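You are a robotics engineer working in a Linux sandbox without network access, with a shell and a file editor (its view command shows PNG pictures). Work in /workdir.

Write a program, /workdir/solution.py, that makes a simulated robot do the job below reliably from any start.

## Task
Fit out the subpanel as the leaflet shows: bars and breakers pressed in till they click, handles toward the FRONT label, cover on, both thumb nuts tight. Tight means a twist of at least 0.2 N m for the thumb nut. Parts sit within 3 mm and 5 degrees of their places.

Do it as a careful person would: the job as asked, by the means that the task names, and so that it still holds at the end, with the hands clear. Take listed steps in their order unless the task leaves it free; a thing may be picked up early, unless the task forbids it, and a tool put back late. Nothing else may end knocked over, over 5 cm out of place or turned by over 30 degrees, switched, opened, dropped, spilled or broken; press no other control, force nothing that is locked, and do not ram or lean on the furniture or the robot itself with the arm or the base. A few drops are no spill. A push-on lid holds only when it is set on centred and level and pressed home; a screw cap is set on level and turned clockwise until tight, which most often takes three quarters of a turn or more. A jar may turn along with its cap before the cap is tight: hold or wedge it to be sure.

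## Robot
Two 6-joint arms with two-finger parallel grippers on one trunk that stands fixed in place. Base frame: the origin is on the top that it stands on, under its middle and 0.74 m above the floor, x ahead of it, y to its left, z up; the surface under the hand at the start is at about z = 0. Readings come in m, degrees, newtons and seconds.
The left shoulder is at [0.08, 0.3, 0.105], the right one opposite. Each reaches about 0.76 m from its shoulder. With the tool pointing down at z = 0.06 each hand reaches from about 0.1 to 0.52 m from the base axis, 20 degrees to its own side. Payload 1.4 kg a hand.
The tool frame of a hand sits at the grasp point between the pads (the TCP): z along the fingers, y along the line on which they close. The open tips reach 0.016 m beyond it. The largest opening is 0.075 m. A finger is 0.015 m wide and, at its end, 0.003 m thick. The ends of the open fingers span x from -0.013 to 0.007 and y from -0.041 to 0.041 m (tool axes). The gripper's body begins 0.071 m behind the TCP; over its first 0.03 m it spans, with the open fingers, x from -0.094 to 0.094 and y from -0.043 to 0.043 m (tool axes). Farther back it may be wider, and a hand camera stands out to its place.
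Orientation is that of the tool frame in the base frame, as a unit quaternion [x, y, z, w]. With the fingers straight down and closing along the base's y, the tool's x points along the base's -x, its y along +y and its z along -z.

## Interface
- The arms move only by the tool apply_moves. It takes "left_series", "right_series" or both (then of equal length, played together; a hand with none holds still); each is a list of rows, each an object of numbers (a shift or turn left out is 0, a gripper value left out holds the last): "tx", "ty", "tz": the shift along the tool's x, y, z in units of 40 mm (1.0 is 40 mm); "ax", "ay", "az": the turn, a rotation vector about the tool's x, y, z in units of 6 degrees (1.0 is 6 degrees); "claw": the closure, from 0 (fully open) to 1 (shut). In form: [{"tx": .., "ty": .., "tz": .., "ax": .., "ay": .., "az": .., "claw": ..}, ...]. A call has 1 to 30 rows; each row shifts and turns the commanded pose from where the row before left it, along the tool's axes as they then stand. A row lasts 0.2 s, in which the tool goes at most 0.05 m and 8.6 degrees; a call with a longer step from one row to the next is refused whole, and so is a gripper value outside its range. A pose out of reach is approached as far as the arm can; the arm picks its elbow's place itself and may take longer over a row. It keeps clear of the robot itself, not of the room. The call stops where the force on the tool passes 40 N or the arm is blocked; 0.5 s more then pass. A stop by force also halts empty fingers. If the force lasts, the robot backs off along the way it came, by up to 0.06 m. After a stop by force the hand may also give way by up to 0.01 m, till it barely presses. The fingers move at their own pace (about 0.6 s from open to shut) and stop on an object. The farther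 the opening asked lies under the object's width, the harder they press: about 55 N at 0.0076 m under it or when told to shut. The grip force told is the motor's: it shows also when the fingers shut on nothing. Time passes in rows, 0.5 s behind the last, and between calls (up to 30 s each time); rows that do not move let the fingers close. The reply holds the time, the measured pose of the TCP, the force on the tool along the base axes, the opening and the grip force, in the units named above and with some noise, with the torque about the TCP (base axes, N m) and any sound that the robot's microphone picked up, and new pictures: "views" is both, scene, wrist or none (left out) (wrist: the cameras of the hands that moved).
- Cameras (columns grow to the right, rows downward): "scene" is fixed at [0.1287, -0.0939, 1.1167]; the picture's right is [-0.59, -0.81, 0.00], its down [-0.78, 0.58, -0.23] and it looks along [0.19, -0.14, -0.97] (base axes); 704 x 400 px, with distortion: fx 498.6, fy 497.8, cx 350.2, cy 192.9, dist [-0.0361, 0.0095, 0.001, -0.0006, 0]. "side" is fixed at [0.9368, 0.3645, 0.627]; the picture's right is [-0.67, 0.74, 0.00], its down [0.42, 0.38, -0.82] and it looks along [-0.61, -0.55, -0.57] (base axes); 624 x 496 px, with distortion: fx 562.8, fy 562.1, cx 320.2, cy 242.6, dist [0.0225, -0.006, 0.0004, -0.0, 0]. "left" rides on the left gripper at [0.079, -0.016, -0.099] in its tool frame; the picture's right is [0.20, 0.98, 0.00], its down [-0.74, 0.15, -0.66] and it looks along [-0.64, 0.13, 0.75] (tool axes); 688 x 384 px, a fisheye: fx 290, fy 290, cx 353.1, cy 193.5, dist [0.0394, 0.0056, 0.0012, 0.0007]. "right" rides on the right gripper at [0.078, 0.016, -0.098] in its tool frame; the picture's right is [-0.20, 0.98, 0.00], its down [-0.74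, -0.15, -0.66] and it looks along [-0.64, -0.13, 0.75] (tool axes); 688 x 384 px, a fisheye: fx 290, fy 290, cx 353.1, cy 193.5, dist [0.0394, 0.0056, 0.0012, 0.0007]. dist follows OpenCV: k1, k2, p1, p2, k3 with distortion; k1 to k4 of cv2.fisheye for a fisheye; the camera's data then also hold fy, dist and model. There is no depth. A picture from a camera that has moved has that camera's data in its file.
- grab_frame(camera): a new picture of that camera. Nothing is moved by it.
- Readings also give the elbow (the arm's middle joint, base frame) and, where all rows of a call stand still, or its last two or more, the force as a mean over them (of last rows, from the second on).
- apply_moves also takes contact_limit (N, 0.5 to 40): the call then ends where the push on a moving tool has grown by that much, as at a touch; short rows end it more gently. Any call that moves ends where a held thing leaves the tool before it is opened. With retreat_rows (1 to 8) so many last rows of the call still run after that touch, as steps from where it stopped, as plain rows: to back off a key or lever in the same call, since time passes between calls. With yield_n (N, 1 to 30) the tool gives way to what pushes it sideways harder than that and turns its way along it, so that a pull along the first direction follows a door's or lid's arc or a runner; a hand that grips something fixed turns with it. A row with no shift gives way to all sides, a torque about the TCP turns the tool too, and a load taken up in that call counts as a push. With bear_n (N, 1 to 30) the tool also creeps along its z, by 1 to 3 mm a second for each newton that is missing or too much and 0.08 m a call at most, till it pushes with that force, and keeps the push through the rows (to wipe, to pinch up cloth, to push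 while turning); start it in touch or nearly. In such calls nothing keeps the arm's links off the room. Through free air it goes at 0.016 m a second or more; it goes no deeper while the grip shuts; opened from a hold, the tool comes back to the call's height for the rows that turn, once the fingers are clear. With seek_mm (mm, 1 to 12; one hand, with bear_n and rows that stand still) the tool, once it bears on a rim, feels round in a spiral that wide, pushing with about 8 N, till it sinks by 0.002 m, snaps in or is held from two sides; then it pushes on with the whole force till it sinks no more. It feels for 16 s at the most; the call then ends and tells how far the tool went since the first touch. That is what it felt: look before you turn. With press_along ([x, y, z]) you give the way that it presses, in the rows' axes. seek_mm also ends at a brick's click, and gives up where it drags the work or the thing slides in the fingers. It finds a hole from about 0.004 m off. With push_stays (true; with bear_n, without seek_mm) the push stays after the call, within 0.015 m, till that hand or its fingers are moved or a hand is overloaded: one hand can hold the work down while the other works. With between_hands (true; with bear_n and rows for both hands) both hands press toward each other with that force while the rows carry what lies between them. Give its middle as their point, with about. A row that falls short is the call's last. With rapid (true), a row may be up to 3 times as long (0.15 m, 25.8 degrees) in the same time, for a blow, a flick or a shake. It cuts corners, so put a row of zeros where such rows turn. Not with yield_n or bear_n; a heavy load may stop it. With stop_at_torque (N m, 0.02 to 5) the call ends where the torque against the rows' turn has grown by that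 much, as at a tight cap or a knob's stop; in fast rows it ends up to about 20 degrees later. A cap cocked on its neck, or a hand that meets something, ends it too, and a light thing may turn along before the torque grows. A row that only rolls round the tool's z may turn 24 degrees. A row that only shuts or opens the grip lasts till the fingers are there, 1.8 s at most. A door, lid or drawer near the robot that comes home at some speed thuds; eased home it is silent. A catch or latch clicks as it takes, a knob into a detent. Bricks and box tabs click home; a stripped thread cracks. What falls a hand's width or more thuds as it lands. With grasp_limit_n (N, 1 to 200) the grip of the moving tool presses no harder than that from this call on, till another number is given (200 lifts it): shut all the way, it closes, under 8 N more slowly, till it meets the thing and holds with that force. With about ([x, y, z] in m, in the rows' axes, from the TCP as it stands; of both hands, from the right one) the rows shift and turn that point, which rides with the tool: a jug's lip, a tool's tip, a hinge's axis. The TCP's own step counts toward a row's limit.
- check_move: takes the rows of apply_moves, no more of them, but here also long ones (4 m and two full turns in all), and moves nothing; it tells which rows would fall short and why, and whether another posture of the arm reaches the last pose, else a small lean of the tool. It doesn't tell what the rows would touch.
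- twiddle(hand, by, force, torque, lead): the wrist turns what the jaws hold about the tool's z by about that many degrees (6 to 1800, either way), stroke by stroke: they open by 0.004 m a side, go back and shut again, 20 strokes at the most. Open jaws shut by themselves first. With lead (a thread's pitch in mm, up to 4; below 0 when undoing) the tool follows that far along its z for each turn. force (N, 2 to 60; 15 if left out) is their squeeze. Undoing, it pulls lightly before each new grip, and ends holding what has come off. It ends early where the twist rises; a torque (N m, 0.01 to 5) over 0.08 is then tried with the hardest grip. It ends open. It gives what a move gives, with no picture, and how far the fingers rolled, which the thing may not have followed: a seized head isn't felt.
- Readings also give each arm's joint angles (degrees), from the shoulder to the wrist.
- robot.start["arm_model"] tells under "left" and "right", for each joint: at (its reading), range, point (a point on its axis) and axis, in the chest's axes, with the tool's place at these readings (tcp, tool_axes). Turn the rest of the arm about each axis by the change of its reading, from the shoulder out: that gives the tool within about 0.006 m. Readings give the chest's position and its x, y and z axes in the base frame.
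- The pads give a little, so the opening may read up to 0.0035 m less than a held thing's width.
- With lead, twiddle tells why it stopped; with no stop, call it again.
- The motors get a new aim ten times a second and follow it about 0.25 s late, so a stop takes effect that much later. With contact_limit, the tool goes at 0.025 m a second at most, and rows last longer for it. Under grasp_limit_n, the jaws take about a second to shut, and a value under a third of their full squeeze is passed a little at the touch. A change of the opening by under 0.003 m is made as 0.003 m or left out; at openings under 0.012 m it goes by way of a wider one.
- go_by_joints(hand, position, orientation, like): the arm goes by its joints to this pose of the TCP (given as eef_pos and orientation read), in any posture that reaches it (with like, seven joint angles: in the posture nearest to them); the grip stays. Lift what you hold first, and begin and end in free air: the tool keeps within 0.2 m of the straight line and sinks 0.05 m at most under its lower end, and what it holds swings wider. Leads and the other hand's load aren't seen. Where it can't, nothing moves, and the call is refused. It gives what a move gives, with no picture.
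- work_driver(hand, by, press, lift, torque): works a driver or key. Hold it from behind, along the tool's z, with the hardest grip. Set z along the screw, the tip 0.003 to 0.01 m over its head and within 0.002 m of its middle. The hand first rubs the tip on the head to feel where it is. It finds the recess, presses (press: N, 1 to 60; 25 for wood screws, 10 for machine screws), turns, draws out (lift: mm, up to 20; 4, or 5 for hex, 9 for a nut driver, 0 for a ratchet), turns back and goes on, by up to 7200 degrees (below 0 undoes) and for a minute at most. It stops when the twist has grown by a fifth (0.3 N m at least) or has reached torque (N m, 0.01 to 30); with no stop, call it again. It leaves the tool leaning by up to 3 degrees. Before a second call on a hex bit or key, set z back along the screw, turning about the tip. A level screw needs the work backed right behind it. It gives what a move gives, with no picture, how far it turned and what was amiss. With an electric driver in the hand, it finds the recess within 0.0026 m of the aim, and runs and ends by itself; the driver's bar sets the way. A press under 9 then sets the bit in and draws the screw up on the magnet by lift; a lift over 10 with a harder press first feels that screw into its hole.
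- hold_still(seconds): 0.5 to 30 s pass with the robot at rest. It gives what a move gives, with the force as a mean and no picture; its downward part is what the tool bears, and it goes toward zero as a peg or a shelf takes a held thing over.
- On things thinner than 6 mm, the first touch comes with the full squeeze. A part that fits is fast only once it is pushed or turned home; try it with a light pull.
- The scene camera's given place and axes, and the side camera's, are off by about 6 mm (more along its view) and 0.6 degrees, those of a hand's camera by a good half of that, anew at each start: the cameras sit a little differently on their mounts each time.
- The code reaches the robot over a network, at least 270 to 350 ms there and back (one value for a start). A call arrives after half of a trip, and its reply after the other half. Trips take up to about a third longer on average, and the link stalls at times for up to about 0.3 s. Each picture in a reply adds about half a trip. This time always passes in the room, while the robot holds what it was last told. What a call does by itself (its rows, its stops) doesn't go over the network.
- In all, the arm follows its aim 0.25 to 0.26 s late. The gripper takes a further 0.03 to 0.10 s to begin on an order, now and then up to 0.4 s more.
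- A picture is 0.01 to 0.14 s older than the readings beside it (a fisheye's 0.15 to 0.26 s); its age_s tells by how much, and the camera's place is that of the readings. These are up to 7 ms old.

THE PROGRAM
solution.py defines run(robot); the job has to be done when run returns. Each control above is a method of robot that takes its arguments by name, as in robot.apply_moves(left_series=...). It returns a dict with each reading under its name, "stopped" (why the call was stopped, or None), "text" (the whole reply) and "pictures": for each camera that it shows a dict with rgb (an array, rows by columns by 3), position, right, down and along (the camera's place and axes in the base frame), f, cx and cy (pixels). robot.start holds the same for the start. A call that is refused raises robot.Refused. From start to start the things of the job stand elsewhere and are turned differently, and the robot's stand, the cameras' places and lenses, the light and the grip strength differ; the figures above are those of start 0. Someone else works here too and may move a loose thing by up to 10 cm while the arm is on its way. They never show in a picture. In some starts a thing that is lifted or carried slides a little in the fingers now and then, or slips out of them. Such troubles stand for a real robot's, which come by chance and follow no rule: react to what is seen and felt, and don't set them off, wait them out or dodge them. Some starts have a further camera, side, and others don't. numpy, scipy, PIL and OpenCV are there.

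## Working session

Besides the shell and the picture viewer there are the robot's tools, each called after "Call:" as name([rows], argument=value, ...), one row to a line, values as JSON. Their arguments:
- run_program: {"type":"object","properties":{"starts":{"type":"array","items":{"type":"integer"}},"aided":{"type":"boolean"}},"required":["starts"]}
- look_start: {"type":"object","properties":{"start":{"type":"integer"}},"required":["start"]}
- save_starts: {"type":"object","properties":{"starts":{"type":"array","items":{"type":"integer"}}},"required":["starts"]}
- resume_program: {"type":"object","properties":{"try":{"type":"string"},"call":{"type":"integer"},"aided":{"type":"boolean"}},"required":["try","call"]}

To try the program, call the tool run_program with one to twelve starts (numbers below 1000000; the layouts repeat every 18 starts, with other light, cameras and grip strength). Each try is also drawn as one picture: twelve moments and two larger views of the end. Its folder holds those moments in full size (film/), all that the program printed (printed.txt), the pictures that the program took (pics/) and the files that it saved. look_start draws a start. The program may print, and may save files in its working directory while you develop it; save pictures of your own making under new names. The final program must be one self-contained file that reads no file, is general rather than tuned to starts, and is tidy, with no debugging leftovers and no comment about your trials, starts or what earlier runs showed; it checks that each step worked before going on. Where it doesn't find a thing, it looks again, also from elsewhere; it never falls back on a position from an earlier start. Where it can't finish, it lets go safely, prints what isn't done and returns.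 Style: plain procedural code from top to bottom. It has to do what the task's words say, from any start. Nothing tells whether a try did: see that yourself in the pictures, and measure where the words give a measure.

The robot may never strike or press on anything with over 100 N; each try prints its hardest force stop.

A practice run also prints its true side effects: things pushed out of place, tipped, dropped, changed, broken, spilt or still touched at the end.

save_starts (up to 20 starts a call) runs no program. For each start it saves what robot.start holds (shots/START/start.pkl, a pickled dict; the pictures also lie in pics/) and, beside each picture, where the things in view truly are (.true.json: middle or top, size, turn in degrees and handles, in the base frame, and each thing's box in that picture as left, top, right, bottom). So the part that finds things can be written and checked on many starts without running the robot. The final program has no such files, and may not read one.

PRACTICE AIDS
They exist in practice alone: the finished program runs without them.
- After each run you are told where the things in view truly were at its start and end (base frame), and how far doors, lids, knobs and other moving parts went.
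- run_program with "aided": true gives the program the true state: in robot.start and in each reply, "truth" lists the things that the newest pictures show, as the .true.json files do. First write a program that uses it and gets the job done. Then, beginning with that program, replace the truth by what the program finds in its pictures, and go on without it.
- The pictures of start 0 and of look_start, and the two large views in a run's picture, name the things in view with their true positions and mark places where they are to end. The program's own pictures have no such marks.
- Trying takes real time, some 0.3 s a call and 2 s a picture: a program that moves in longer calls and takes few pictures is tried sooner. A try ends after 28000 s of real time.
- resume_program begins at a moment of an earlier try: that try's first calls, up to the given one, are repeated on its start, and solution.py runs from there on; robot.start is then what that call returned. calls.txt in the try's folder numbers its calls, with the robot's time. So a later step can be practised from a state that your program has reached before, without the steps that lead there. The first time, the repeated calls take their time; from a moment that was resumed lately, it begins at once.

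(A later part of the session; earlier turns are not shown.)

```bash
cd /workdir; cat src/00* src/10_geometry.py src/20_shapes.py src/30_belief.py
```

```text
"""Fit out the subpanel: two bars, eleven breakers, the cover and two thumb nuts.

Every part has a small solid model. Fitting its edges to the pictures feeds one Kalman filter that
holds the places of the parts together with the errors of the arms and the cameras. Each part is
then fetched, looked at again in the fingers over its seat, pushed home and checked.
Lengths are in metres and angles in degrees; only the shapes are written in millimetres.
"""
import itertools

import cv2
import numpy as np
from scipy.spatial import ConvexHull
from scipy.spatial.transform import Rotation

# ---------------------------------------------------------------- poses

X, Y, Z = 0, 1, 2
inv = np.linalg.inv
norm = np.linalg.norm


def shift(x=0.0, y=0.0, z=0.0):
    """Pose, or stack of poses, of a pure translation."""
    place = np.stack(np.broadcast_arrays(x, y, z), -1)
    pose = np.tile(np.eye(4), place.shape[:-1] + (1, 1))
    pose[..., :3, 3] = place
    return pose


def spin(axis, degrees):
    """Pose, or stack of poses, of a pure turn about a coordinate axis."""
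    angle = np.radians(degrees)
    pose = np.tile(np.eye(4), np.shape(angle) + (1, 1))
    i, j = (axis + 1) % 3, (axis + 2) % 3
    pose[..., i, i] = pose[..., j, j] = np.cos(angle)
    pose[..., j, i] = np.sin(angle)
    pose[..., i, j] = -np.sin(angle)
    return pose


def from_twist(twist):
    """Pose from a shift followed by a rotation vector in radians."""
    pose = np.eye(4)
    pose[:3, :3] = cv2.Rodrigues(np.array(twist[3:], float))[0]
    pose[:3, 3] = twist[:3]
    return pose


def to_twist(pose):
    return np.r_[pose[:3, 3], Rotation.from_matrix(pose[:3, :3]).as_rotvec()]


def adjoint(pose):
    """Matrix that carries a twist from the pose's own frame to the frame it is given in."""
    matrix = np.zeros((6, 6))
    matrix[:3, :3] = matrix[3:, 3:] = pose[:3, :3]
    matrix[:3, 3:] = np.cross(pose[:3, 3], pose[:3, :3].T).T
    return matrix


def transform(pose, points):
    return np.asarray(points) @ np.swapaxes(pose[..., :3, :3], -1, -2) + (
        pose[..., None, :3, 3] if pose.ndim > 2 else pose[:3, 3])


def apart(a, b):
    """Distance and angle between two poses."""
    twist = to_twist(inv(a) @ b)
    return norm(twist[:3]), np.degrees(norm(twist[3:]))


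def spread(*sigmas):
    """Covariance of a twist from three lengths in millimetres and three angles in degrees."""
    return np.diag(np.r_[np.array(sigmas[:3]) / 1000, np.radians(sigmas[3:])] ** 2)


# ---------------------------------------------------------------- kinematics

SIDE = {"left": 1.0, "right": -1.0}
DOWN = spin(Y, 180)
JOINT_AXES = (Z, Y, Y, Y, X, Z)
JOINT_LOW = np.array([-140.0, -88.0, 2.0, -88.0, -88.0, -118.0])
JOINT_HIGH = np.array([140.0, 118.0, 175.0, 88.0, 88.0, 118.0])
STIFFNESS = np.radians([80.0, 80.0, 80.0, 10.0, 10.0, 10.0])  # N m per degree
STICTION = np.array([0.1, 0.45, 0.4, 0.2, 0.15, 0.17])
UPPER_ARM, FOREARM, WRIST_LINK = 0.264, (0.245, 0.0, 0.06), 0.074
WRIST_TO_TCP = (0.044, 0.0, 0.1663)


def shoulder(hand):
    return np.array([0.06, 0.3 * SIDE[hand], 0.105])


def links(hand, joints):
    """Poses of the six links and of the tool for one or many sets of joint angles."""
    q = np.moveaxis(np.asarray(joints, float), -1, 0)
    steps = [shift(*shoulder(hand)) @ spin(Z, q[0]), shift(0.02) @ spin(Y, q[1]),
             shift(z=UPPER_ARM) @ spin(Y, q[2] - 90), shift(*FOREARM) @ spin(Y, q[3] - 90),
             shift(z=-WRIST_LINK) @ spin(X, q[4]), DOWN @ spin(Z, q[5]), shift(*WRIST_TO_TCP)]
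    return list(itertools.accumulate(steps, np.matmul))


def forward(hand, joints):
    return links(hand, joints)[-1]


def inverse(hand, pose):
    """Joint angles for one or many tool poses; not a number where the arm is too short."""
    wrist = pose[..., :3, 3] - pose[..., :3, :3] @ WRIST_TO_TCP - shoulder(hand)
    yaw = np.degrees(np.arctan2(wrist[..., 1], wrist[..., 0]))
    local = spin(Z, -yaw) @ pose
    lean = np.degrees(np.arcsin(np.clip(local[..., 1, 2], -1, 1)))
    pitch = np.arctan2(-local[..., 0, 2], -local[..., 2, 2])
    rest = DOWN @ spin(X, -lean) @ spin(Y, -np.degrees(pitch)) @ local
    roll = np.degrees(np.arctan2(rest[..., 1, 0], rest[..., 0, 0]))
    out = np.hypot(wrist[..., 0], wrist[..., 1]) - 0.02 + WRIST_LINK * np.sin(pitch)
    up = wrist[..., 2] + WRIST_LINK * np.cos(pitch)
    a, b = UPPER_ARM, norm(FOREARM)
    cosine = (out ** 2 + up ** 2 - a * a - b * b) / (2 * a * b)
    bend = np.arccos(np.where(np.abs(cosine) <= 1, cosine, np.nan))
    lift = np.degrees(np.arctan2(out, up) - np.arctan2(b * np.sin(bend), a + b * np.cos(bend)))
    elbow = np.degrees(bend + np.arctan2(FOREARM[2], FOREARM[0]))
    return np.stack([yaw, lift, elbow, np.degrees(pitch) + 180 - lift - elbow, lean, roll], -1)


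def room_in_joints(joints):
    """Degrees left to the nearest joint limit or to the stretched elbow; negative out of reach."""
    room = np.minimum(joints - JOINT_LOW, JOINT_HIGH - joints).min(-1)
    return np.nan_to_num(np.minimum(room, (joints[..., 2] - 22) / 2), nan=-90.0)


def joint_twists(chain):
    """The base-frame twist of each joint for one radian, as columns."""
    return np.array([adjoint(link)[:, 3 + axis] for link, axis in zip(chain, JOINT_AXES)]).T


def jacobian(hand, joints):
    """Shift of the TCP and turn of the tool along the base axes for one radian of each joint."""
    chain = links(hand, joints)
    return adjoint(shift(*-chain[-1][:3, 3])) @ joint_twists(chain)


def gravity_torques(chain):
    """Rough torque of the arm's own weight about each joint."""
    at = [link[:3, 3] for link in chain]
    masses = [(1.2, (at[1] + at[2]) / 2, 2), (1.0, (at[2] + at[3]) / 2, 3), (0.7, at[4], 4),
              (0.8, transform(chain[-1], (-0.03, 0.0, -0.1)), 6)]
    twists = joint_twists(chain)
    return sum((np.arange(6) < borne_by) * (-9.8 * mass * np.array([0, 0, 1, y, -x, 0]) @ twists)
               for mass, (x, y, _), borne_by in masses)


# ---------------------------------------------------------------- shapes
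# A part's frame: x to the right along the panel, y to the rear, z up from its underside.

TABLE, STEEL, SILVER, BLACK = (150, 146, 135), (122, 125, 132), (138, 140, 146), (42, 42, 44)
WHITE, BRASS, COPPER, FINGER = (188, 183, 173), (125, 92, 25), (110, 45, 20), (62, 62, 63)
PAINT = {"red": (170, 35, 28), "blue": (30, 75, 150), "yellow": (185, 150, 20), "green": (45, 125, 55)}
SLOT_PITCH = 25.4
BREAKER_ROW = ("green", "red", "red", "blue", "yellow", "blue", "blue", "red", "yellow", "red", "blue")


def solid(corners, colour):
    """A convex solid from its corners."""
    points = np.array(corners, float) / 1000
    hull = ConvexHull(points)
    planes, face = np.unique(np.round(hull.equations, 5) + 0.0, axis=0, return_inverse=True)
    edges = {tuple(sorted(np.delete(triangle, k))) for i, triangle in enumerate(hull.simplices)
             for k in range(3) if face[i] != face[hull.neighbors[i, k]]}
    middle = (points.max(0) + points.min(0)) / 2
    return {"points": points, "planes": planes, "edges": points[np.array(sorted(edges))], "middle": middle,
            "radius": norm(points - middle, axis=1).max(), "colour": np.array(colour, float)}


def box(xs, ys, zs, colour):
    return solid(list(itertools.product(xs, ys, zs)), colour)


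def circle(radius, corners):
    angles = np.arange(corners) * 2 * np.pi / corners
    return radius * np.c_[np.cos(angles), np.sin(angles)]


def post(x, y, radius, zs, colour, corners=12):
    return solid([(x + a, y + b, z) for a, b in circle(radius, corners) for z in zs], colour)


def assemble(solids):
    """A shape made of convex solids, with the arrays that drawing it needs."""
    points = np.concatenate([s["points"] for s in solids])
    middle = (points.max(0) + points.min(0)) / 2
    return {"solids": solids, "points": points, "middle": middle, "radius": norm(points - middle, axis=1).max(),
            "edges": np.concatenate([s["edges"] for s in solids]),
            "owner": np.concatenate([[k] * len(s["edges"]) for k, s in enumerate(solids)]),
            "middles": np.array([s["middle"] for s in solids]), "radii": np.array([s["radius"] for s in solids])}


def enclosure_shape():
    solids = [box((-167, 167), (-84, 84), (0, 4.4), (68, 68, 70)),
              box((-157, 157), (-37.5, 37.5), (4.4, 10), BLACK),
              box((-152, 152), (-53.7, -45), (4.4, 4.6), (100, 97, 92))]
    for k in range(12):
        x = (k - 5.5) * SLOT_PITCH
        solids.append(box((x - 1.1, x + 1.1), (-9, 9), (10, 20.3), COPPER))
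    rail = ((37.5, 4.4), (37.5, 17.1), (39.5, 21.8), (44, 21.8), (44, 4.4))
    for s, colour in ((-1, (50, 150, 70)), (1, WHITE)):
        solids += [box((-168, 168), (s * 82.1, s * 84.9), (0, 52), STEEL),
                   box((s * 165.2, s * 168), (-84.9, 84.9), (0, 52), STEEL),
                   solid([(x, s * y, z) for x in (-157.8, 157.8) for y, z in rail], BLACK),
                   post(s * 150, s * 64, 7.4, (4.4, 52), STEEL),
                   post(s * 150, s * 64, 3.1, (52, 66), SILVER)]
        for end in (-1, 1):
            x, y = s * 30 + end * 36.3, s * 62
            length = (x - 8.4, x + 8.4)
            solids += [box(length, (y - 8.7, y + 8.7), (4.4, 30.2), colour),
                       box((x + end * 4, x + end * 8.4), (y - 8.7, y + 8.7), (30.2, 35), colour),
                       box(length, (y - 8.7, y - 5.3), (30.2, 35), colour),
                       box(length, (y + 5.3, y + 8.7), (30.2, 35), colour)]
    return assemble(solids)


def breaker_shape(colour):
    slots = (-SLOT_PITCH / 2, SLOT_PITCH / 2) if colour == "green" else (0.0,)
    extra = slots[-1]
    half = 11.8 + extra
    walls = [[(-half, 13), (-half, 2), (2 - half, 0)]]
    for x in slots:
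        walls += [[(x + s * 1.5, 13), (x + s * 1.5, 2.5), (x + s * 3, 0)] for s in (-1, 1)]
    walls.append([(half, 13), (half, 2), (half - 2, 0)])
    feet = [solid([(x, y, z) for x, z in a + b for y in (-37, 37)], BLACK) for a, b in zip(walls[::2], walls[1::2])]
    return assemble(feet + [box((-half, half), (-37, 37), (13, 40), BLACK),
                            box((-half, half), (-21.9, 21.9), (40, 56.1), BLACK),
                            box((-10.5 - extra, 10.5 + extra), (-19.2, 5.5), (56.1, 56.4), PAINT[colour]),
                            box((-7 - extra, 7 + extra), (-14.6, -6.2), (56.1, 65.8), PAINT[colour]),
                            box((-7.5, 7.5), (7.8, 18.7), (56.1, 56.4), WHITE)])


def bar_shape(metal, screws):
    solids = [box((-40, 40), (-4.9, 4.9), (0, 14.5), metal)]
    for x in np.arange(-3, 4) * 11.1:
        solids += [post(x, 0, 3.2, (14.5, 16.5), screws, 8),
                   solid([(x + a, y, 6.3 + b) for a, b in circle(2.05, 8) for y in (-5, 5)], (25, 25, 25))]
    return assemble(solids)


def cover_shape():
    solids = []
    for s in (-1, 1):
        solids += [box((-170, 170), (s * 23.3, s * 87), (0, 3), STEEL),
                   box((s * 154, s * 170), (-23.3, 23.3), (0, 3), STEEL),
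                   box((-29.5, 29.5), (s * 53, s * 64), (3, 18.6), BLACK)]
    return assemble(solids)


def nut_shape():
    return assemble([post(0, 0, 12.55, (4.5, 16), BRASS, 18), post(0, 0, 7, (0, 4.5), BRASS),
                     post(0, 0, 2.7, (16, 16.1), (20, 15, 5))])


# Sections of a finger in the tool frame: z, the span in x, and the span in y from its pad outward.
FINGER_SECTIONS = ((15.6, (-5.4, 6.5), (0.0, 2.7)), (-9.0, (-26.2, 6.2), (0.5, 7.1)),
                   (-43.5, (-58.7, 6.8), (3.2, 20.6)), (-60.0, (-94.0, 7.5), (3.2, 24.0)))


def gripper_shape(width):
    solids = [box((-94, 12), (-66, 66), (-95, -57), FINGER)]
    for s in (-1, 1):
        sections = [[(x, s * (500 * width + y), z) for x in xs for y in ys] for z, xs, ys in FINGER_SECTIONS]
        solids += [solid(a + b, FINGER) for a, b in zip(sections, sections[1:])]
    return assemble(solids)


SHAPES = {"enclosure": enclosure_shape(), "cover": cover_shape(), "nut": nut_shape(),
          "brass": bar_shape(BRASS, PAINT["green"]), "silver": bar_shape(SILVER, SILVER),
          **{colour: breaker_shape(colour) for colour in PAINT}}


# ---------------------------------------------------------------- what is believed
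# A frame has a pose in its parent (None: the base) and six entries in the filter for that pose's
# error. An arm's tool frame also has the joints' errors: for each joint an offset, and gains on
# its gravity torque, on the sign of that torque and on the side of its backlash.

JOINT_ERROR_MEAN = np.array([[0, 0, 0, 0, 0, 0], [0, .07, 0, .33, .3, 0], [0, 0, 0, .07, .22, .1],
                             [-.1, -.02, -.02, -.03, -.05, -.01]])
JOINT_ERROR_SIGMA = np.array([[1, .8, .8, 2.5, 2.5, 3], [0, .04, .06, .12, .4, .1], [0, .05, .05, .1, .15, .25],
                              [.04, .02, .02, .03, .03, .03]])
TOOL_WANDER = spread(1.0, 1.0, 0.8, 0.2, 0.2, 0.25)

belief = {"covariance": np.zeros((0, 0)), "frames": []}
arms = {}
cameras = {}
things = []
seats = []


def grow_filter(covariance):
    """Make room in the filter for new errors and return their indices."""
    old, new = len(belief["covariance"]), len(covariance)
    belief["covariance"] = np.pad(belief["covariance"], (0, new))
    belief["covariance"][old:, old:] = covariance
    return np.arange(old, old + new)


def new_frame(parent, pose, covariance, **more):
    frame = {"parent": parent, "pose": pose, "at": grow_filter(covariance), **more}
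    belief["frames"].append(frame)
    return frame


def reset_frame(frame, parent, pose, covariance):
    """Put a frame somewhere else and forget what was known about it."""
    frame.update(parent=parent, pose=pose)
    belief["covariance"][frame["at"]] = belief["covariance"][:, frame["at"]] = 0
    loosen(frame, covariance)


def loosen(frame, covariance):
    belief["covariance"][np.ix_(frame["at"], frame["at"])] += covariance


def on_table(pose, millimetres, degrees):
    """Covariance, in its own frame, of a thing that may slide and turn on the table."""
    to_own = adjoint(inv(pose) @ shift(*pose[:3, 3]))
    return to_own @ spread(millimetres, millimetres, 0.15, 0.1, 0.1, degrees) @ to_own.T


def joint_features(arm, joints):
    torque = gravity_torques(links(arm["hand"], joints))
    return np.array([np.ones(6), torque, np.tanh(torque / 0.15), arm["lash"]])


def locate(frame):
    """Pose of a frame in the base, and its base-frame twist for each error in the filter."""
    if frame is None:
        return np.eye(4), np.zeros((6, len(belief["covariance"])))
    pose, slope = locate(frame["parent"])
    if "joints" in frame:
        features = frame["features"]
        chain = links(frame["hand"], frame["joints"] + (frame["errors"] * features).sum(0))
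        twists = np.radians(adjoint(pose) @ joint_twists(chain))
        slope[:, frame["errors_at"]] = (twists[:, None] * features).reshape(6, -1)
        pose = pose @ chain[-1]
    pose = pose @ frame["pose"]
    slope[:, frame["at"]] = adjoint(pose)
    return pose, slope


def where(frame):
    return locate(frame)[0]


def correct(errors):
    for frame in belief["frames"]:
        frame["pose"] = frame["pose"] @ from_twist(errors[frame["at"]])
        if "joints" in frame:
            frame["errors"] = frame["errors"] + errors[frame["errors_at"]].reshape(4, 6)


def relative(frame, camera):
    """Pose of a frame in a camera, and its twist in its own axes for each error in the filter."""
    (pose, slope), (eye, eye_slope) = locate(frame), locate(camera)
    return inv(eye) @ pose, adjoint(inv(pose)) @ (slope - eye_slope)


def learn(frame, camera, fit):
    """Take a fitted pose of a frame in a camera into the filter."""
    slope = relative(frame, camera)[1]
    gain = belief["covariance"] @ slope.T @ inv(fit["prior"])
    covariance = belief["covariance"] - gain @ (fit["prior"] - fit["posterior"]) @ gain.T
    belief["covariance"] = (covariance + covariance.T) / 2
    for _ in range(2):
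        correct(gain @ to_twist(inv(relative(frame, camera)[0]) @ fit["pose"]))


def read_tool(reply, hand):
    pose = shift(*reply[hand + "_eef_pos"])
    pose[:3, :3] = Rotation.from_quat(reply[hand + "_orientation"]).as_matrix()
    return pose


def read_joints(reply, hand):
    """Joint angles from the readings, with their rounding evened out against the tool's pose."""
    told, side = reply[hand + "_joint angles"], SIDE[hand]
    joints = np.array([-side * told[0], told[1], told[3], told[4], side * (told[5] - 90), -side * told[6]])
    tool, read = forward(hand, joints), read_tool(reply, hand)
    miss = np.r_[read[:3, 3] - tool[:3, 3], to_twist(read @ inv(tool))[3:], np.zeros(6)]
    weight = np.repeat([1 / 6e-5, 1 / 9e-4, 1 / 7e-4, 1 / 7e-4], 3)
    slope = np.r_[jacobian(hand, joints), np.eye(6)]
    return joints + np.degrees(np.linalg.lstsq(slope * weight[:, None], miss * weight, rcond=None)[0])


def picture_pose(picture):
    pose = shift(*picture["position"])
    u, _, v = np.linalg.svd(np.array([picture["right"], picture["down"], picture["along"]]).T)
    pose[:3, :3] = u @ v
    return pose


def set_up(start):
    """Begin the filter with both arms and all cameras as they are read at the start."""
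    belief.update(covariance=np.zeros((0, 0)), frames=[])
    things.clear()
    cameras.clear()
    for hand in SIDE:
        foot = shift(*shoulder(hand)[:2])
        about_foot = adjoint(foot)
        base = new_frame(None, foot @ spin(Y, -0.8) @ inv(foot),
                         about_foot @ spread(8, 4, 2, 0.3, 0.7, 0.2) @ about_foot.T)
        arm = arms[hand] = new_frame(base, np.eye(4), TOOL_WANDER, hand=hand, joints=read_joints(start, hand),
                                     errors=JOINT_ERROR_MEAN.copy(), lash=np.zeros(6), sag=np.zeros(6),
                                     aim=read_tool(start, hand), holds=None, width=None)
        arm["errors_at"] = grow_filter(np.diag(JOINT_ERROR_SIGMA.ravel() ** 2))
    for name, picture in start["pictures"].items():
        if name in arms:
            mount = inv(read_tool(start, name)) @ picture_pose(picture)
            cameras[name] = new_frame(arms[name], mount, spread(2.5, 2.5, 5, 0.35, 0.35, 0.35))
        else:
            cameras[name] = new_frame(None, picture_pose(picture), spread(5, 5, 10, 0.5, 0.5, 0.5))
    take_readings(start)


def take_readings(reply):
    """Follow the arms to their new readings; what was known of a tool's wander fades as it moves."""
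    for hand, arm in arms.items():
        joints = read_joints(reply, hand)
        distance, angle = apart(forward(hand, arm["joints"]), forward(hand, joints))
        kept = np.exp(-distance / 0.15 - angle / 45)
        belief["covariance"][arm["at"]] *= kept
        belief["covariance"][:, arm["at"]] *= kept
        loosen(arm, (1 - kept ** 2) * TOOL_WANDER)
        arm["pose"] = from_twist(kept * to_twist(arm["pose"]))
        arm["lash"] = np.clip(arm["lash"] + (joints - arm["joints"]) / 0.1, -1, 1)
        arm.update(joints=joints, features=joint_features(arm, joints), reply=reply)
        width = reply[hand + "_width"]
        if arm["width"] is None or abs(width - arm["width"]) > 2e-4:
            arm.update(width=width, shape=gripper_shape(width))


def joints_for(arm, pose):
    """The joint readings at which the tool truly has this pose (or these poses, near each other)."""
    joints = inverse(arm["hand"], inv(arm["parent"]["pose"]) @ pose @ inv(arm["pose"]))
    flat = joints.reshape(-1, 6)
    reached = flat[np.isfinite(flat).all(1)]
    features = joint_features(arm, reached[len(reached) // 2]) if len(reached) else arm["features"]
    return joints - (arm["errors"] * features).sum(0)


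def tool_at(arm, joints):
    """The true poses of the tool at these joint readings."""
    offset = (arm["errors"] * arm["features"]).sum(0)
    return arm["parent"]["pose"] @ forward(arm["hand"], joints + offset) @ arm["pose"]

cat: 'src/00*': No such file or directory
```

```bash
cd /workdir; cat src/40_vision.py src/50_room.py
```

```text
# ---------------------------------------------------------------- seeing

MODEL_ERROR = spread(0.1, 0.1, 0.1, 0.05, 0.05, 0.05)
FISHEYE_RADIUS = 335
GOOD_FIT = 0.42


def project(picture, points):
    """Pixels of points given in the camera's frame."""
    x, y, z = np.moveaxis(np.asarray(points), -1, 0)
    k = picture["dist"]
    if picture["model"] == "fisheye":
        radius = np.hypot(x, y) + 1e-12
        angle = np.arctan2(radius, z)
        t = angle * angle
        scale = angle * (1 + t * (k[0] + t * (k[1] + t * (k[2] + t * k[3])))) / radius
        u, v = x * scale, y * scale
    else:
        a, b = np.clip(x / np.maximum(z, 1e-3), -2, 2), np.clip(y / np.maximum(z, 1e-3), -2, 2)
        r = a * a + b * b
        scale = 1 + r * (k[0] + r * (k[1] + r * k[4]))
        u = a * scale + 2 * k[2] * a * b + k[3] * (r + 2 * a * a)
        v = b * scale + k[2] * (r + 2 * b * b) + 2 * k[3] * a * b
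    return np.stack([picture["f"] * u + picture["cx"], picture["fy"] * v + picture["cy"]], -1)


def sight_lines(picture, pixels):
    """Unit rays, in the camera's frame, through pixels."""
    centre, focal = np.array([picture["cx"], picture["cy"]]), np.array([picture["f"], picture["fy"]])
    flat = (pixels - centre) / focal
    for _ in range(4):
        if picture["model"] == "fisheye":
            angle = norm(flat, axis=-1, keepdims=True)
            rays = np.concatenate([flat * np.sinc(angle / np.pi), np.cos(angle)], -1)
        else:
            rays = np.concatenate([flat, np.ones_like(flat[..., :1])], -1)
        flat = flat + 0.93 * (pixels - project(picture, rays)) / focal
    return rays / norm(rays, axis=-1, keepdims=True)


def in_picture(picture, pixels, margin=4):
    height, width = picture["rgb"].shape[:2]
    u, v = np.moveaxis(pixels, -1, 0)
    inside = (u > margin) & (u < width - 1 - margin) & (v > margin) & (v < height - 1 - margin)
    if picture["model"] == "fisheye":
        inside &= np.hypot(u - picture["cx"], v - picture["cy"]) < FISHEYE_RADIUS - margin
    return inside


def scenery(camera, without=()):
    """The grippers and the known things, each with its pose in the camera; and the table's pose there."""
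    from_base = inv(where(camera))
    frames = [f for f in [*arms.values(), *things] if not f.get("lost") and not any(f is w for w in without)]
    return {"table": from_base, "bodies": [(frame, from_base @ where(frame)) for frame in frames]}


def cast(scene, rays):
    """For each ray: the distance to what it meets, which body and solid that is, its colour and its normal."""
    up = scene["table"][:3, Z]
    depth = (up @ scene["table"][:3, 3]) / np.minimum(rays @ up, -1e-3) + 2e-4
    body, part = np.full(len(rays), -1), np.full(len(rays), -1)
    colour, normal = np.tile(np.array(TABLE, float), (len(rays), 1)), np.tile(up, (len(rays), 1))
    for number, (frame, pose) in enumerate(scene["bodies"]):
        shape, eye = frame["shape"], inv(pose)[:3, 3]
        local = rays @ pose[:3, :3]
        near = np.flatnonzero(passes_near(local, (shape["middle"] - eye)[None], shape["radius"])[:, 0])
        hits = passes_near(local[near], shape["middles"] - eye, shape["radii"])
        for k in np.flatnonzero(hits.any(0)):
            planes, i = shape["solids"][k]["planes"], near[hits[:, k]]
            rate = local[i] @ planes[:, :3].T + 1e-12
            reach = -(planes[:, :3] @ eye + planes[:, 3]) / rate
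            entries = np.where(rate < 0, reach, -np.inf)
            entry = entries.max(1)
            met = (entry < np.where(rate > 0, reach, np.inf).min(1)) & (entry > 0) & (entry < depth[i])
            i = i[met]
            depth[i], body[i], part[i], colour[i] = entry[met], number, k, shape["solids"][k]["colour"]
            normal[i] = planes[entries[met].argmax(1), :3] @ pose[:3, :3].T
    return depth, body, part, colour, normal


def passes_near(rays, centres, radii):
    """Which rays meet which spheres."""
    outside = (centres ** 2).sum(1) - radii ** 2
    return rays @ centres.T > np.where(outside > 0, np.sqrt(np.abs(outside)), -9.0)


def outline(picture, scene, frame, pose, gap=3.0):
    """Points on the frame's edges that should show in the picture, with the change of colour across each.

    Where that change is slight or one side is a mirror, its sign can't be foretold.
    """
    shape = frame["shape"]
    scene = {"table": scene["table"], "bodies": [(frame, pose)] + [b for b in scene["bodies"] if b[0] is not frame]}
    ends = project(picture, transform(pose, shape["edges"]))
    lengths = norm(ends[:, 1] - ends[:, 0], axis=1)
    counts = np.clip(np.round(lengths / gap), lengths > 0.7, 150).astype(int)
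    edge = np.repeat(np.arange(len(counts)), counts)
    along = (np.arange(len(edge)) - np.repeat(np.cumsum(counts) - counts, counts) + 0.5) / counts[edge]
    run = shape["edges"][edge, 1] - shape["edges"][edge, 0]
    points = shape["edges"][edge, 0] + run * along[:, None]
    seen = transform(pose, points)
    pixels = project(picture, seen)
    inside = in_picture(picture, pixels) & (seen[:, Z] > 0.01)
    points, run, seen, pixels, edge = (a[inside] for a in (points, run, seen, pixels, edge))
    across = (project(picture, transform(pose, points + run * 1e-3)) - pixels)[:, ::-1] * (1, -1)
    across /= norm(across, axis=1, keepdims=True) + 1e-12
    step = 1.2 if picture["model"] == "fisheye" else 0.6
    rays = sight_lines(picture, np.concatenate([pixels - step * across, pixels + step * across, pixels]))
    depth, body, part, colour, normal = (a.reshape(3, len(points), *a.shape[1:]) for a in cast(scene, rays))
    distance = norm(seen, axis=1)
    own = (body[:2] == 0) & (part[:2] == shape["owner"][edge])
    grippers = [k for k, (other, _) in enumerate(scene["bodies"]) if k and "joints" in other]
    shown = (depth[2] > distance - 0.0012) & own.any(0) & (own | (depth[:2] > distance - 0.012)).all(0)
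    shown &= ~np.isin(body, grippers).any(0)
    repainted = (np.abs(colour[0] - colour[1]).max(1) > 10) | (body[0] != body[1])
    shown &= repainted | ((normal[0] * normal[1]).sum(1) < 0.7)
    if "joints" in frame:
        shown &= (body[:2] != 0).any(0) & (points[:, Z] > -0.03)
    lit = colour * (0.72 + 0.28 * normal @ scene["table"][:3, Z])[..., None]
    contrast = lit[1] - lit[0]
    strength = norm(contrast, axis=1)
    mirror = (colour[:2] == SILVER).all(-1).any(0)
    trust = np.where(mirror & (body[0] != body[1]), 0.7, np.clip(strength / 80, 0.3, 1))
    return {"points": points[shown], "pixels": pixels[shown], "across": across[shown], "trust": trust[shown],
            "hue": (contrast / (strength[:, None] + 1e-6))[shown], "signed": (strength > 60 + 70 * mirror)[shown]}


def pixel_slopes(picture, pose, points):
    """How each point's pixel moves with each entry of a twist in the thing's own frame."""
    here = project(picture, transform(pose, points))
    return np.stack([(project(picture, transform(pose @ from_twist(step * 1e-5), points)) - here) / 1e-5
                     for step in np.eye(6)], -1)


def colour_slopes(picture, blur):
    """The picture's colour gradients, relative to its local brightness, at one blur."""
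    if ("slopes", blur) not in picture:
        soft = cv2.GaussianBlur(picture["rgb"].astype(np.float32), (0, 0), blur)
        both = np.concatenate([cv2.Sobel(soft, -1, 1, 0), cv2.Sobel(soft, -1, 0, 1)], 2)
        picture["slopes", blur] = (both * (blur * 0.31) / (soft.mean(2, keepdims=True) + 25)).reshape(-1, 6)
    return picture["slopes", blur]


def edge_score(picture, edges, pixels, blur):
    """How well the picture's gradients agree with the edges, for many sets of pixels to lay them on."""
    height, width = picture["rgb"].shape[:2]
    hue, across = np.where(edges["signed"][:, None], edges["hue"], 0.58), edges["across"]
    wanted = np.concatenate([hue * across[:, :1], hue * across[:, 1:]], 1).astype(np.float32)
    u, v = np.moveaxis(np.clip(np.rint(pixels), 0, (width - 1, height - 1)).astype(np.int32), -1, 0)
    found = np.einsum("knc,nc->kn", colour_slopes(picture, blur)[v * width + u], wanted)
    return np.where(edges["signed"], np.clip(found, -0.1, 0.45), np.minimum(np.abs(found), 0.25)).mean(1)


def search(picture, edges, slopes, tries):
    """Annealed random search for the unit-normal parameters that lay the edges best on the picture's."""
    random = np.random.default_rng(0)
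    chosen = random.permutation(np.flatnonzero(edges["trust"] >= min(0.55, np.quantile(edges["trust"], 0.7))))[:200]
    edges = {key: values[chosen] for key, values in edges.items()}
    across, slopes = edges["across"], slopes[chosen]
    moves = np.einsum("nc,ncp->np", across, slopes)
    guesses = np.r_[np.zeros((1, 6)), random.normal(size=(tries, 6))]
    finest = np.clip(np.sqrt((moves ** 2).sum(1).mean()) / 2, 1.3, 3.0)
    for stage, blur in enumerate(np.minimum([3, 3, 2, 2, 1.3, 1.3], np.ceil(finest) if finest > 1.3 else 1.3)):
        pixels = edges["pixels"] + (guesses @ slopes.reshape(-1, 6).T).reshape(len(guesses), -1, 2)
        score = edge_score(picture, edges, pixels, blur) - 0.002 * (guesses ** 2).sum(1)
        best = guesses[np.argsort(-score)[:30 - 5 * stage]]
        scatter = np.linalg.cholesky(inv(3 * np.eye(6) + moves.T @ moves / len(moves) * 3.7 / blur ** 2))
        copies = np.repeat(best, 400 // len(best), 0)
        guesses = np.r_[best, copies + random.normal(size=copies.shape) @ scatter.T]
    return best[0]


def match_edges(picture, edges, reach):
    """For each edge point: how far across it the picture's edge lies, and how clear that edge is (0 to 1)."""
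    if "soft" not in picture:
        picture["soft"] = cv2.GaussianBlur(picture["rgb"].astype(np.float32), (0, 0), 0.6)
    steps = np.arange(-reach - 0.5, reach + 0.51, 0.5)
    across = edges["across"][:, None]
    line = edges["pixels"][:, None] + across * steps[:, None]
    profile = sum(cv2.remap(picture["soft"], (line + aside * across[..., ::-1] * (1, -1)).astype(np.float32), None,
                            cv2.INTER_LINEAR, borderMode=cv2.BORDER_REPLICATE) for aside in (-1, 0, 1)) / 3
    change = profile[:, 2:] - profile[:, :-2]
    response = np.where(edges["signed"][:, None], np.einsum("nsc,nc->ns", change, edges["hue"]), norm(change, axis=2))
    response /= profile[:, 1:-1].mean(2) + 25
    before, middle, after = response[:, :-2], response[:, 1:-1], response[:, 2:]
    peaks = (middle >= after) & (middle > before)
    best = np.where(peaks, middle * np.exp(-(steps[2:-2] / reach) ** 2), -1).argmax(1)[:, None]
    a, b, c, peak = (np.take_along_axis(v, best, 1)[:, 0] for v in (before, middle, after, peaks))
    offset = steps[2:-2][best[:, 0]] + 0.5 * np.clip(0.5 * (a - c) / np.minimum(a - 2 * b + c, -1e-6), -0.5, 0.5)
    return offset, np.clip((b - 0.03) / 0.12, 0, 1) * peak


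def fit_pose(picture, scene, frame, guess, prior):
    """The pose in the camera at which the frame's edges agree best with the picture and with the prior.

    Its "support" is the share of the edges that the picture confirms. None if too little of it is in view.
    """
    gap = np.clip(frame["shape"]["radius"] * picture["f"] / norm(transform(guess, frame["shape"]["middle"])) / 35, 1.5, 5)
    pose, edges = guess, outline(picture, scene, frame, guess, gap)
    if len(edges["points"]) < 20:
        return None
    scatter = np.linalg.cholesky(prior) * 1.3
    slopes = pixel_slopes(picture, pose, edges["points"]) @ scatter
    doubt = np.sqrt((slopes ** 2).sum((1, 2)).mean())
    if doubt > 1.5:
        pose = pose @ from_twist(scatter @ search(picture, edges, slopes, int(np.clip(15 * doubt ** 2, 300, 3000))))
    firmness = inv(prior)
    for reach in (3.0, 2.0, 1.5):
        if doubt > 1.5 and reach > 1.5:
            edges = outline(picture, scene, frame, pose, gap)
            if len(edges["points"]) < 20:
                return None
        edges["pixels"] = project(picture, transform(pose, edges["points"]))
        offset, clarity = match_edges(picture, edges, reach)
        trust = edges["trust"]
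        moves = np.einsum("nc,ncp->np", edges["across"], pixel_slopes(picture, pose, edges["points"]))
        strayed, step = to_twist(inv(guess) @ pose), np.zeros(6)
        for _ in range(4):
            miss = offset - moves @ step
            weight = trust * clarity / (1 + (3 * miss / reach) ** 2)
            information = moves.T * weight * min(1, 40 / max(weight.sum(), 1)) / 0.4 ** 2
            step = np.linalg.solve(information @ moves + firmness, information @ offset - firmness @ strayed)
        pose = pose @ from_twist(step)
    agreed = np.minimum(2 * clarity, 1) * (np.abs(offset - moves @ step) < 0.8)
    strayed = to_twist(inv(guess) @ pose)
    return {"pose": pose, "prior": prior, "posterior": inv(information @ moves + firmness),
            "support": agreed @ trust ** 2 / (trust ** 2).sum(), "count": (trust ** 2).sum() * gap,
            "surprise": np.sqrt(strayed @ firmness @ strayed), "edges": edges, "agreed": agreed}


def measure(picture, camera, frame, slack=0.0):
    """Fit a frame where the filter expects it, give or take some slack."""
    guess, slope = relative(frame, camera)
    prior = slope @ belief["covariance"] @ slope.T + MODEL_ERROR + slack
    return fit_pose(picture, scenery(camera), frame, guess, prior)


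def sight(picture, camera, frame):
    """Measure a frame and, if the fit is good, learn from it. Returns the fit, or None if it isn't in view."""
    fit = measure(picture, camera, frame)
    if fit:
        fit["good"] = fit["support"] > GOOD_FIT and fit["surprise"] < 6
        if fit["good"]:
            learn(frame, camera, fit)
    return fit


# ---------------------------------------------------------------- room to move in

CELL = 0.002
MAP_CORNER = np.array([-0.3, -0.9])
MAP_SIZE = (560, 860)
room = {"fixed": np.zeros(MAP_SIZE, np.float32), "ground": [], "calibrated": False}


def cells(points):
    """Map indices under points."""
    index = np.rint(np.nan_to_num((points[..., :2] - MAP_CORNER) / CELL)).astype(int)
    return np.clip(index[..., 0], 0, MAP_SIZE[0] - 1), np.clip(index[..., 1], 0, MAP_SIZE[1] - 1)


def draw_blocks(blocks):
    """Height map of convex blocks, each given by its corners."""
    heights = np.zeros(MAP_SIZE, np.float32)
    for corners in sorted(blocks, key=lambda c: c[:, Z].max()):
        footprint = cv2.convexHull(np.rint((corners[:, :2] - MAP_CORNER)[:, ::-1] / CELL * 16).astype(np.int32))
        cv2.fillConvexPoly(heights, footprint, float(corners[:, Z].max()), shift=4)
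    return heights


def widen(heights, radius):
    size = 2 * round(radius / CELL) + 1
    return cv2.dilate(heights, cv2.getStructuringElement(cv2.MORPH_ELLIPSE, (size, size)))


def height_map(without=None):
    """The heights of all that stands on the table."""
    blocks = []
    for thing in things:
        if thing is not without and not thing.get("lost") and not is_held(thing):
            pose = where(thing)
            blocks += [transform(pose, s["points"]) for s in thing["shape"]["solids"]]
    return np.maximum(room["fixed"], draw_blocks(blocks))


def is_held(thing):
    return any(arm["holds"] is thing for arm in arms.values())


def hand_points(hand, width):
    """Points, in the tool frame, on the fingers, the gripper's body, its motor and its camera."""
    depths = [section[0] for section in FINGER_SECTIONS]
    points = []
    for z in (15.9, 10, 3, -5, -14, -24, -35, -47, -60):
        x0, x1, y0, y1 = (np.interp(-z, np.negative(depths), [section[i][j] for section in FINGER_SECTIONS])
                          for i in (1, 2) for j in (0, 1))
        points += [(x, s * (500 * width + y), z) for x in np.linspace(x0, x1, int((x1 - x0) / 16) + 2)
                   for y in ((y1,) if z > -20 else (y0, y1)) for s in (-1, 1)]
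    points += itertools.product(np.linspace(-94, 12, 6), np.linspace(-45, 45, 5), (-71,))
    points += itertools.product((-94, -60), (-45, 0, 45), (-101,))
    points += [(a - 44, b, z) for a, b in circle(38, 8) for z in (-130, -165, -200)]
    points += itertools.product((66, 98), -16 * SIDE[hand] + np.array([-15, 15]), (-88, -122))
    points += [(x, -10 * SIDE[hand], -104) for x in (15, 40)]
    return np.array(points) / 1000


def part_points(shape):
    """Points spread along a shape's longer edges."""
    points = []
    for a, b in shape["edges"]:
        if norm(b - a) > 0.008:
            points += list(np.linspace(a, b, int(norm(b - a) / 0.02) + 2))
    return np.array(points)[np.unique(np.round(np.array(points) / 0.008), axis=0, return_index=True)[1]]


def headroom(heights, poses, points):
    """For each pose, the least height of the points over what is under them."""
    placed = transform(poses, points)
    return (placed[..., Z] - heights[cells(placed)]).min(-1)


def arm_headroom(arm, joints, heights):
    """The same for the forearm and the wrist."""
    chain = links(arm["hand"], joints)
    elbow, wrist, hand = (chain[k][..., :3, 3] for k in (2, 3, 4))
    placed = np.stack([hand, wrist, (2 * wrist + elbow) / 3, (wrist + 2 * elbow) / 3], -2)
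    outside = norm(placed[..., :2] - shoulder(arm["hand"])[:2], axis=-1) > 0.12
    return np.where(outside, placed[..., Z] - 0.045 - heights[cells(placed)], 1.0).min(-1)


def raised(arm, pose, rise):
    """Joint readings with the tool so much higher, leaning outward only as far as it must; None if it can't be."""
    outward = pose[:2, 3] - shoulder(arm["hand"])[:2]
    heading = spin(Z, np.degrees(np.arctan2(outward[1], outward[0])))
    leans = heading @ spin(Y, -np.arange(0.0, min(60, 1 + 400 * rise), 1.5)) @ inv(heading)
    joints = joints_for(arm, shift(*pose[:3, 3] + (0, 0, rise)) @ leans @ shift(*-pose[:3, 3]) @ pose)
    fine = np.flatnonzero(room_in_joints(joints) > (1.5 if rise else -2))
    return joints[fine[0]] if len(fine) else None


def between(start, end, step=0.015, turn=4.0):
    """Poses along the straight way from one pose to another, without the first."""
    distance, angle = apart(start, end)
    twist = to_twist(inv(start) @ end)
    count = int(max(distance / step, angle / turn)) + 1
    return np.array([start @ from_twist(twist * k / count) for k in range(1, count + 1)])


def find_way(arm, goal, rise=0.0):
    """Joint readings that take the tool up, across and down to so much above a goal; None if no way is clear."""
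    heights = widen(height_map(), 0.016)
    points = hand_points(arm["hand"], arm["width"])
    if arm["holds"]:
        points = np.r_[points, transform(arm["holds"]["pose"], part_points(arm["holds"]["shape"]))]
    here = where(arm)
    best, best_gap = None, 0.004
    for level in np.arange(min(here[Z, 3], goal[Z, 3] + rise), 0.4, 0.02):
        climbs = max(level - here[Z, 3], 0.0), max(level - goal[Z, 3], rise)
        tops = raised(arm, here, climbs[0]), raised(arm, goal, climbs[1])
        if tops[0] is None or tops[1] is None:
            continue
        across = np.linspace(*tops, int((np.abs(tops[1] - tops[0]) / (2, 2, 2, 4, 4, 6)).max()) + 2)
        gap = min(headroom(heights, tool_at(arm, across), points).min(), arm_headroom(arm, across, heights).min())
        if gap > best_gap:
            best, best_gap = (climbs, across), gap
        if best_gap > 0.02:
            break
    if best is None or raised(arm, goal, rise) is None:
        return None
    climbs, across = best
    up = [raised(arm, here, height) for height in np.arange(0.015, climbs[0], 0.015)]
    down = [raised(arm, goal, height) for height in np.arange(rise, climbs[1] - 0.003, 0.015)[::-1]]
    return np.array([joints for joints in [*up, *across[0 if climbs[0] else 1:], *down] if joints is not None])
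```

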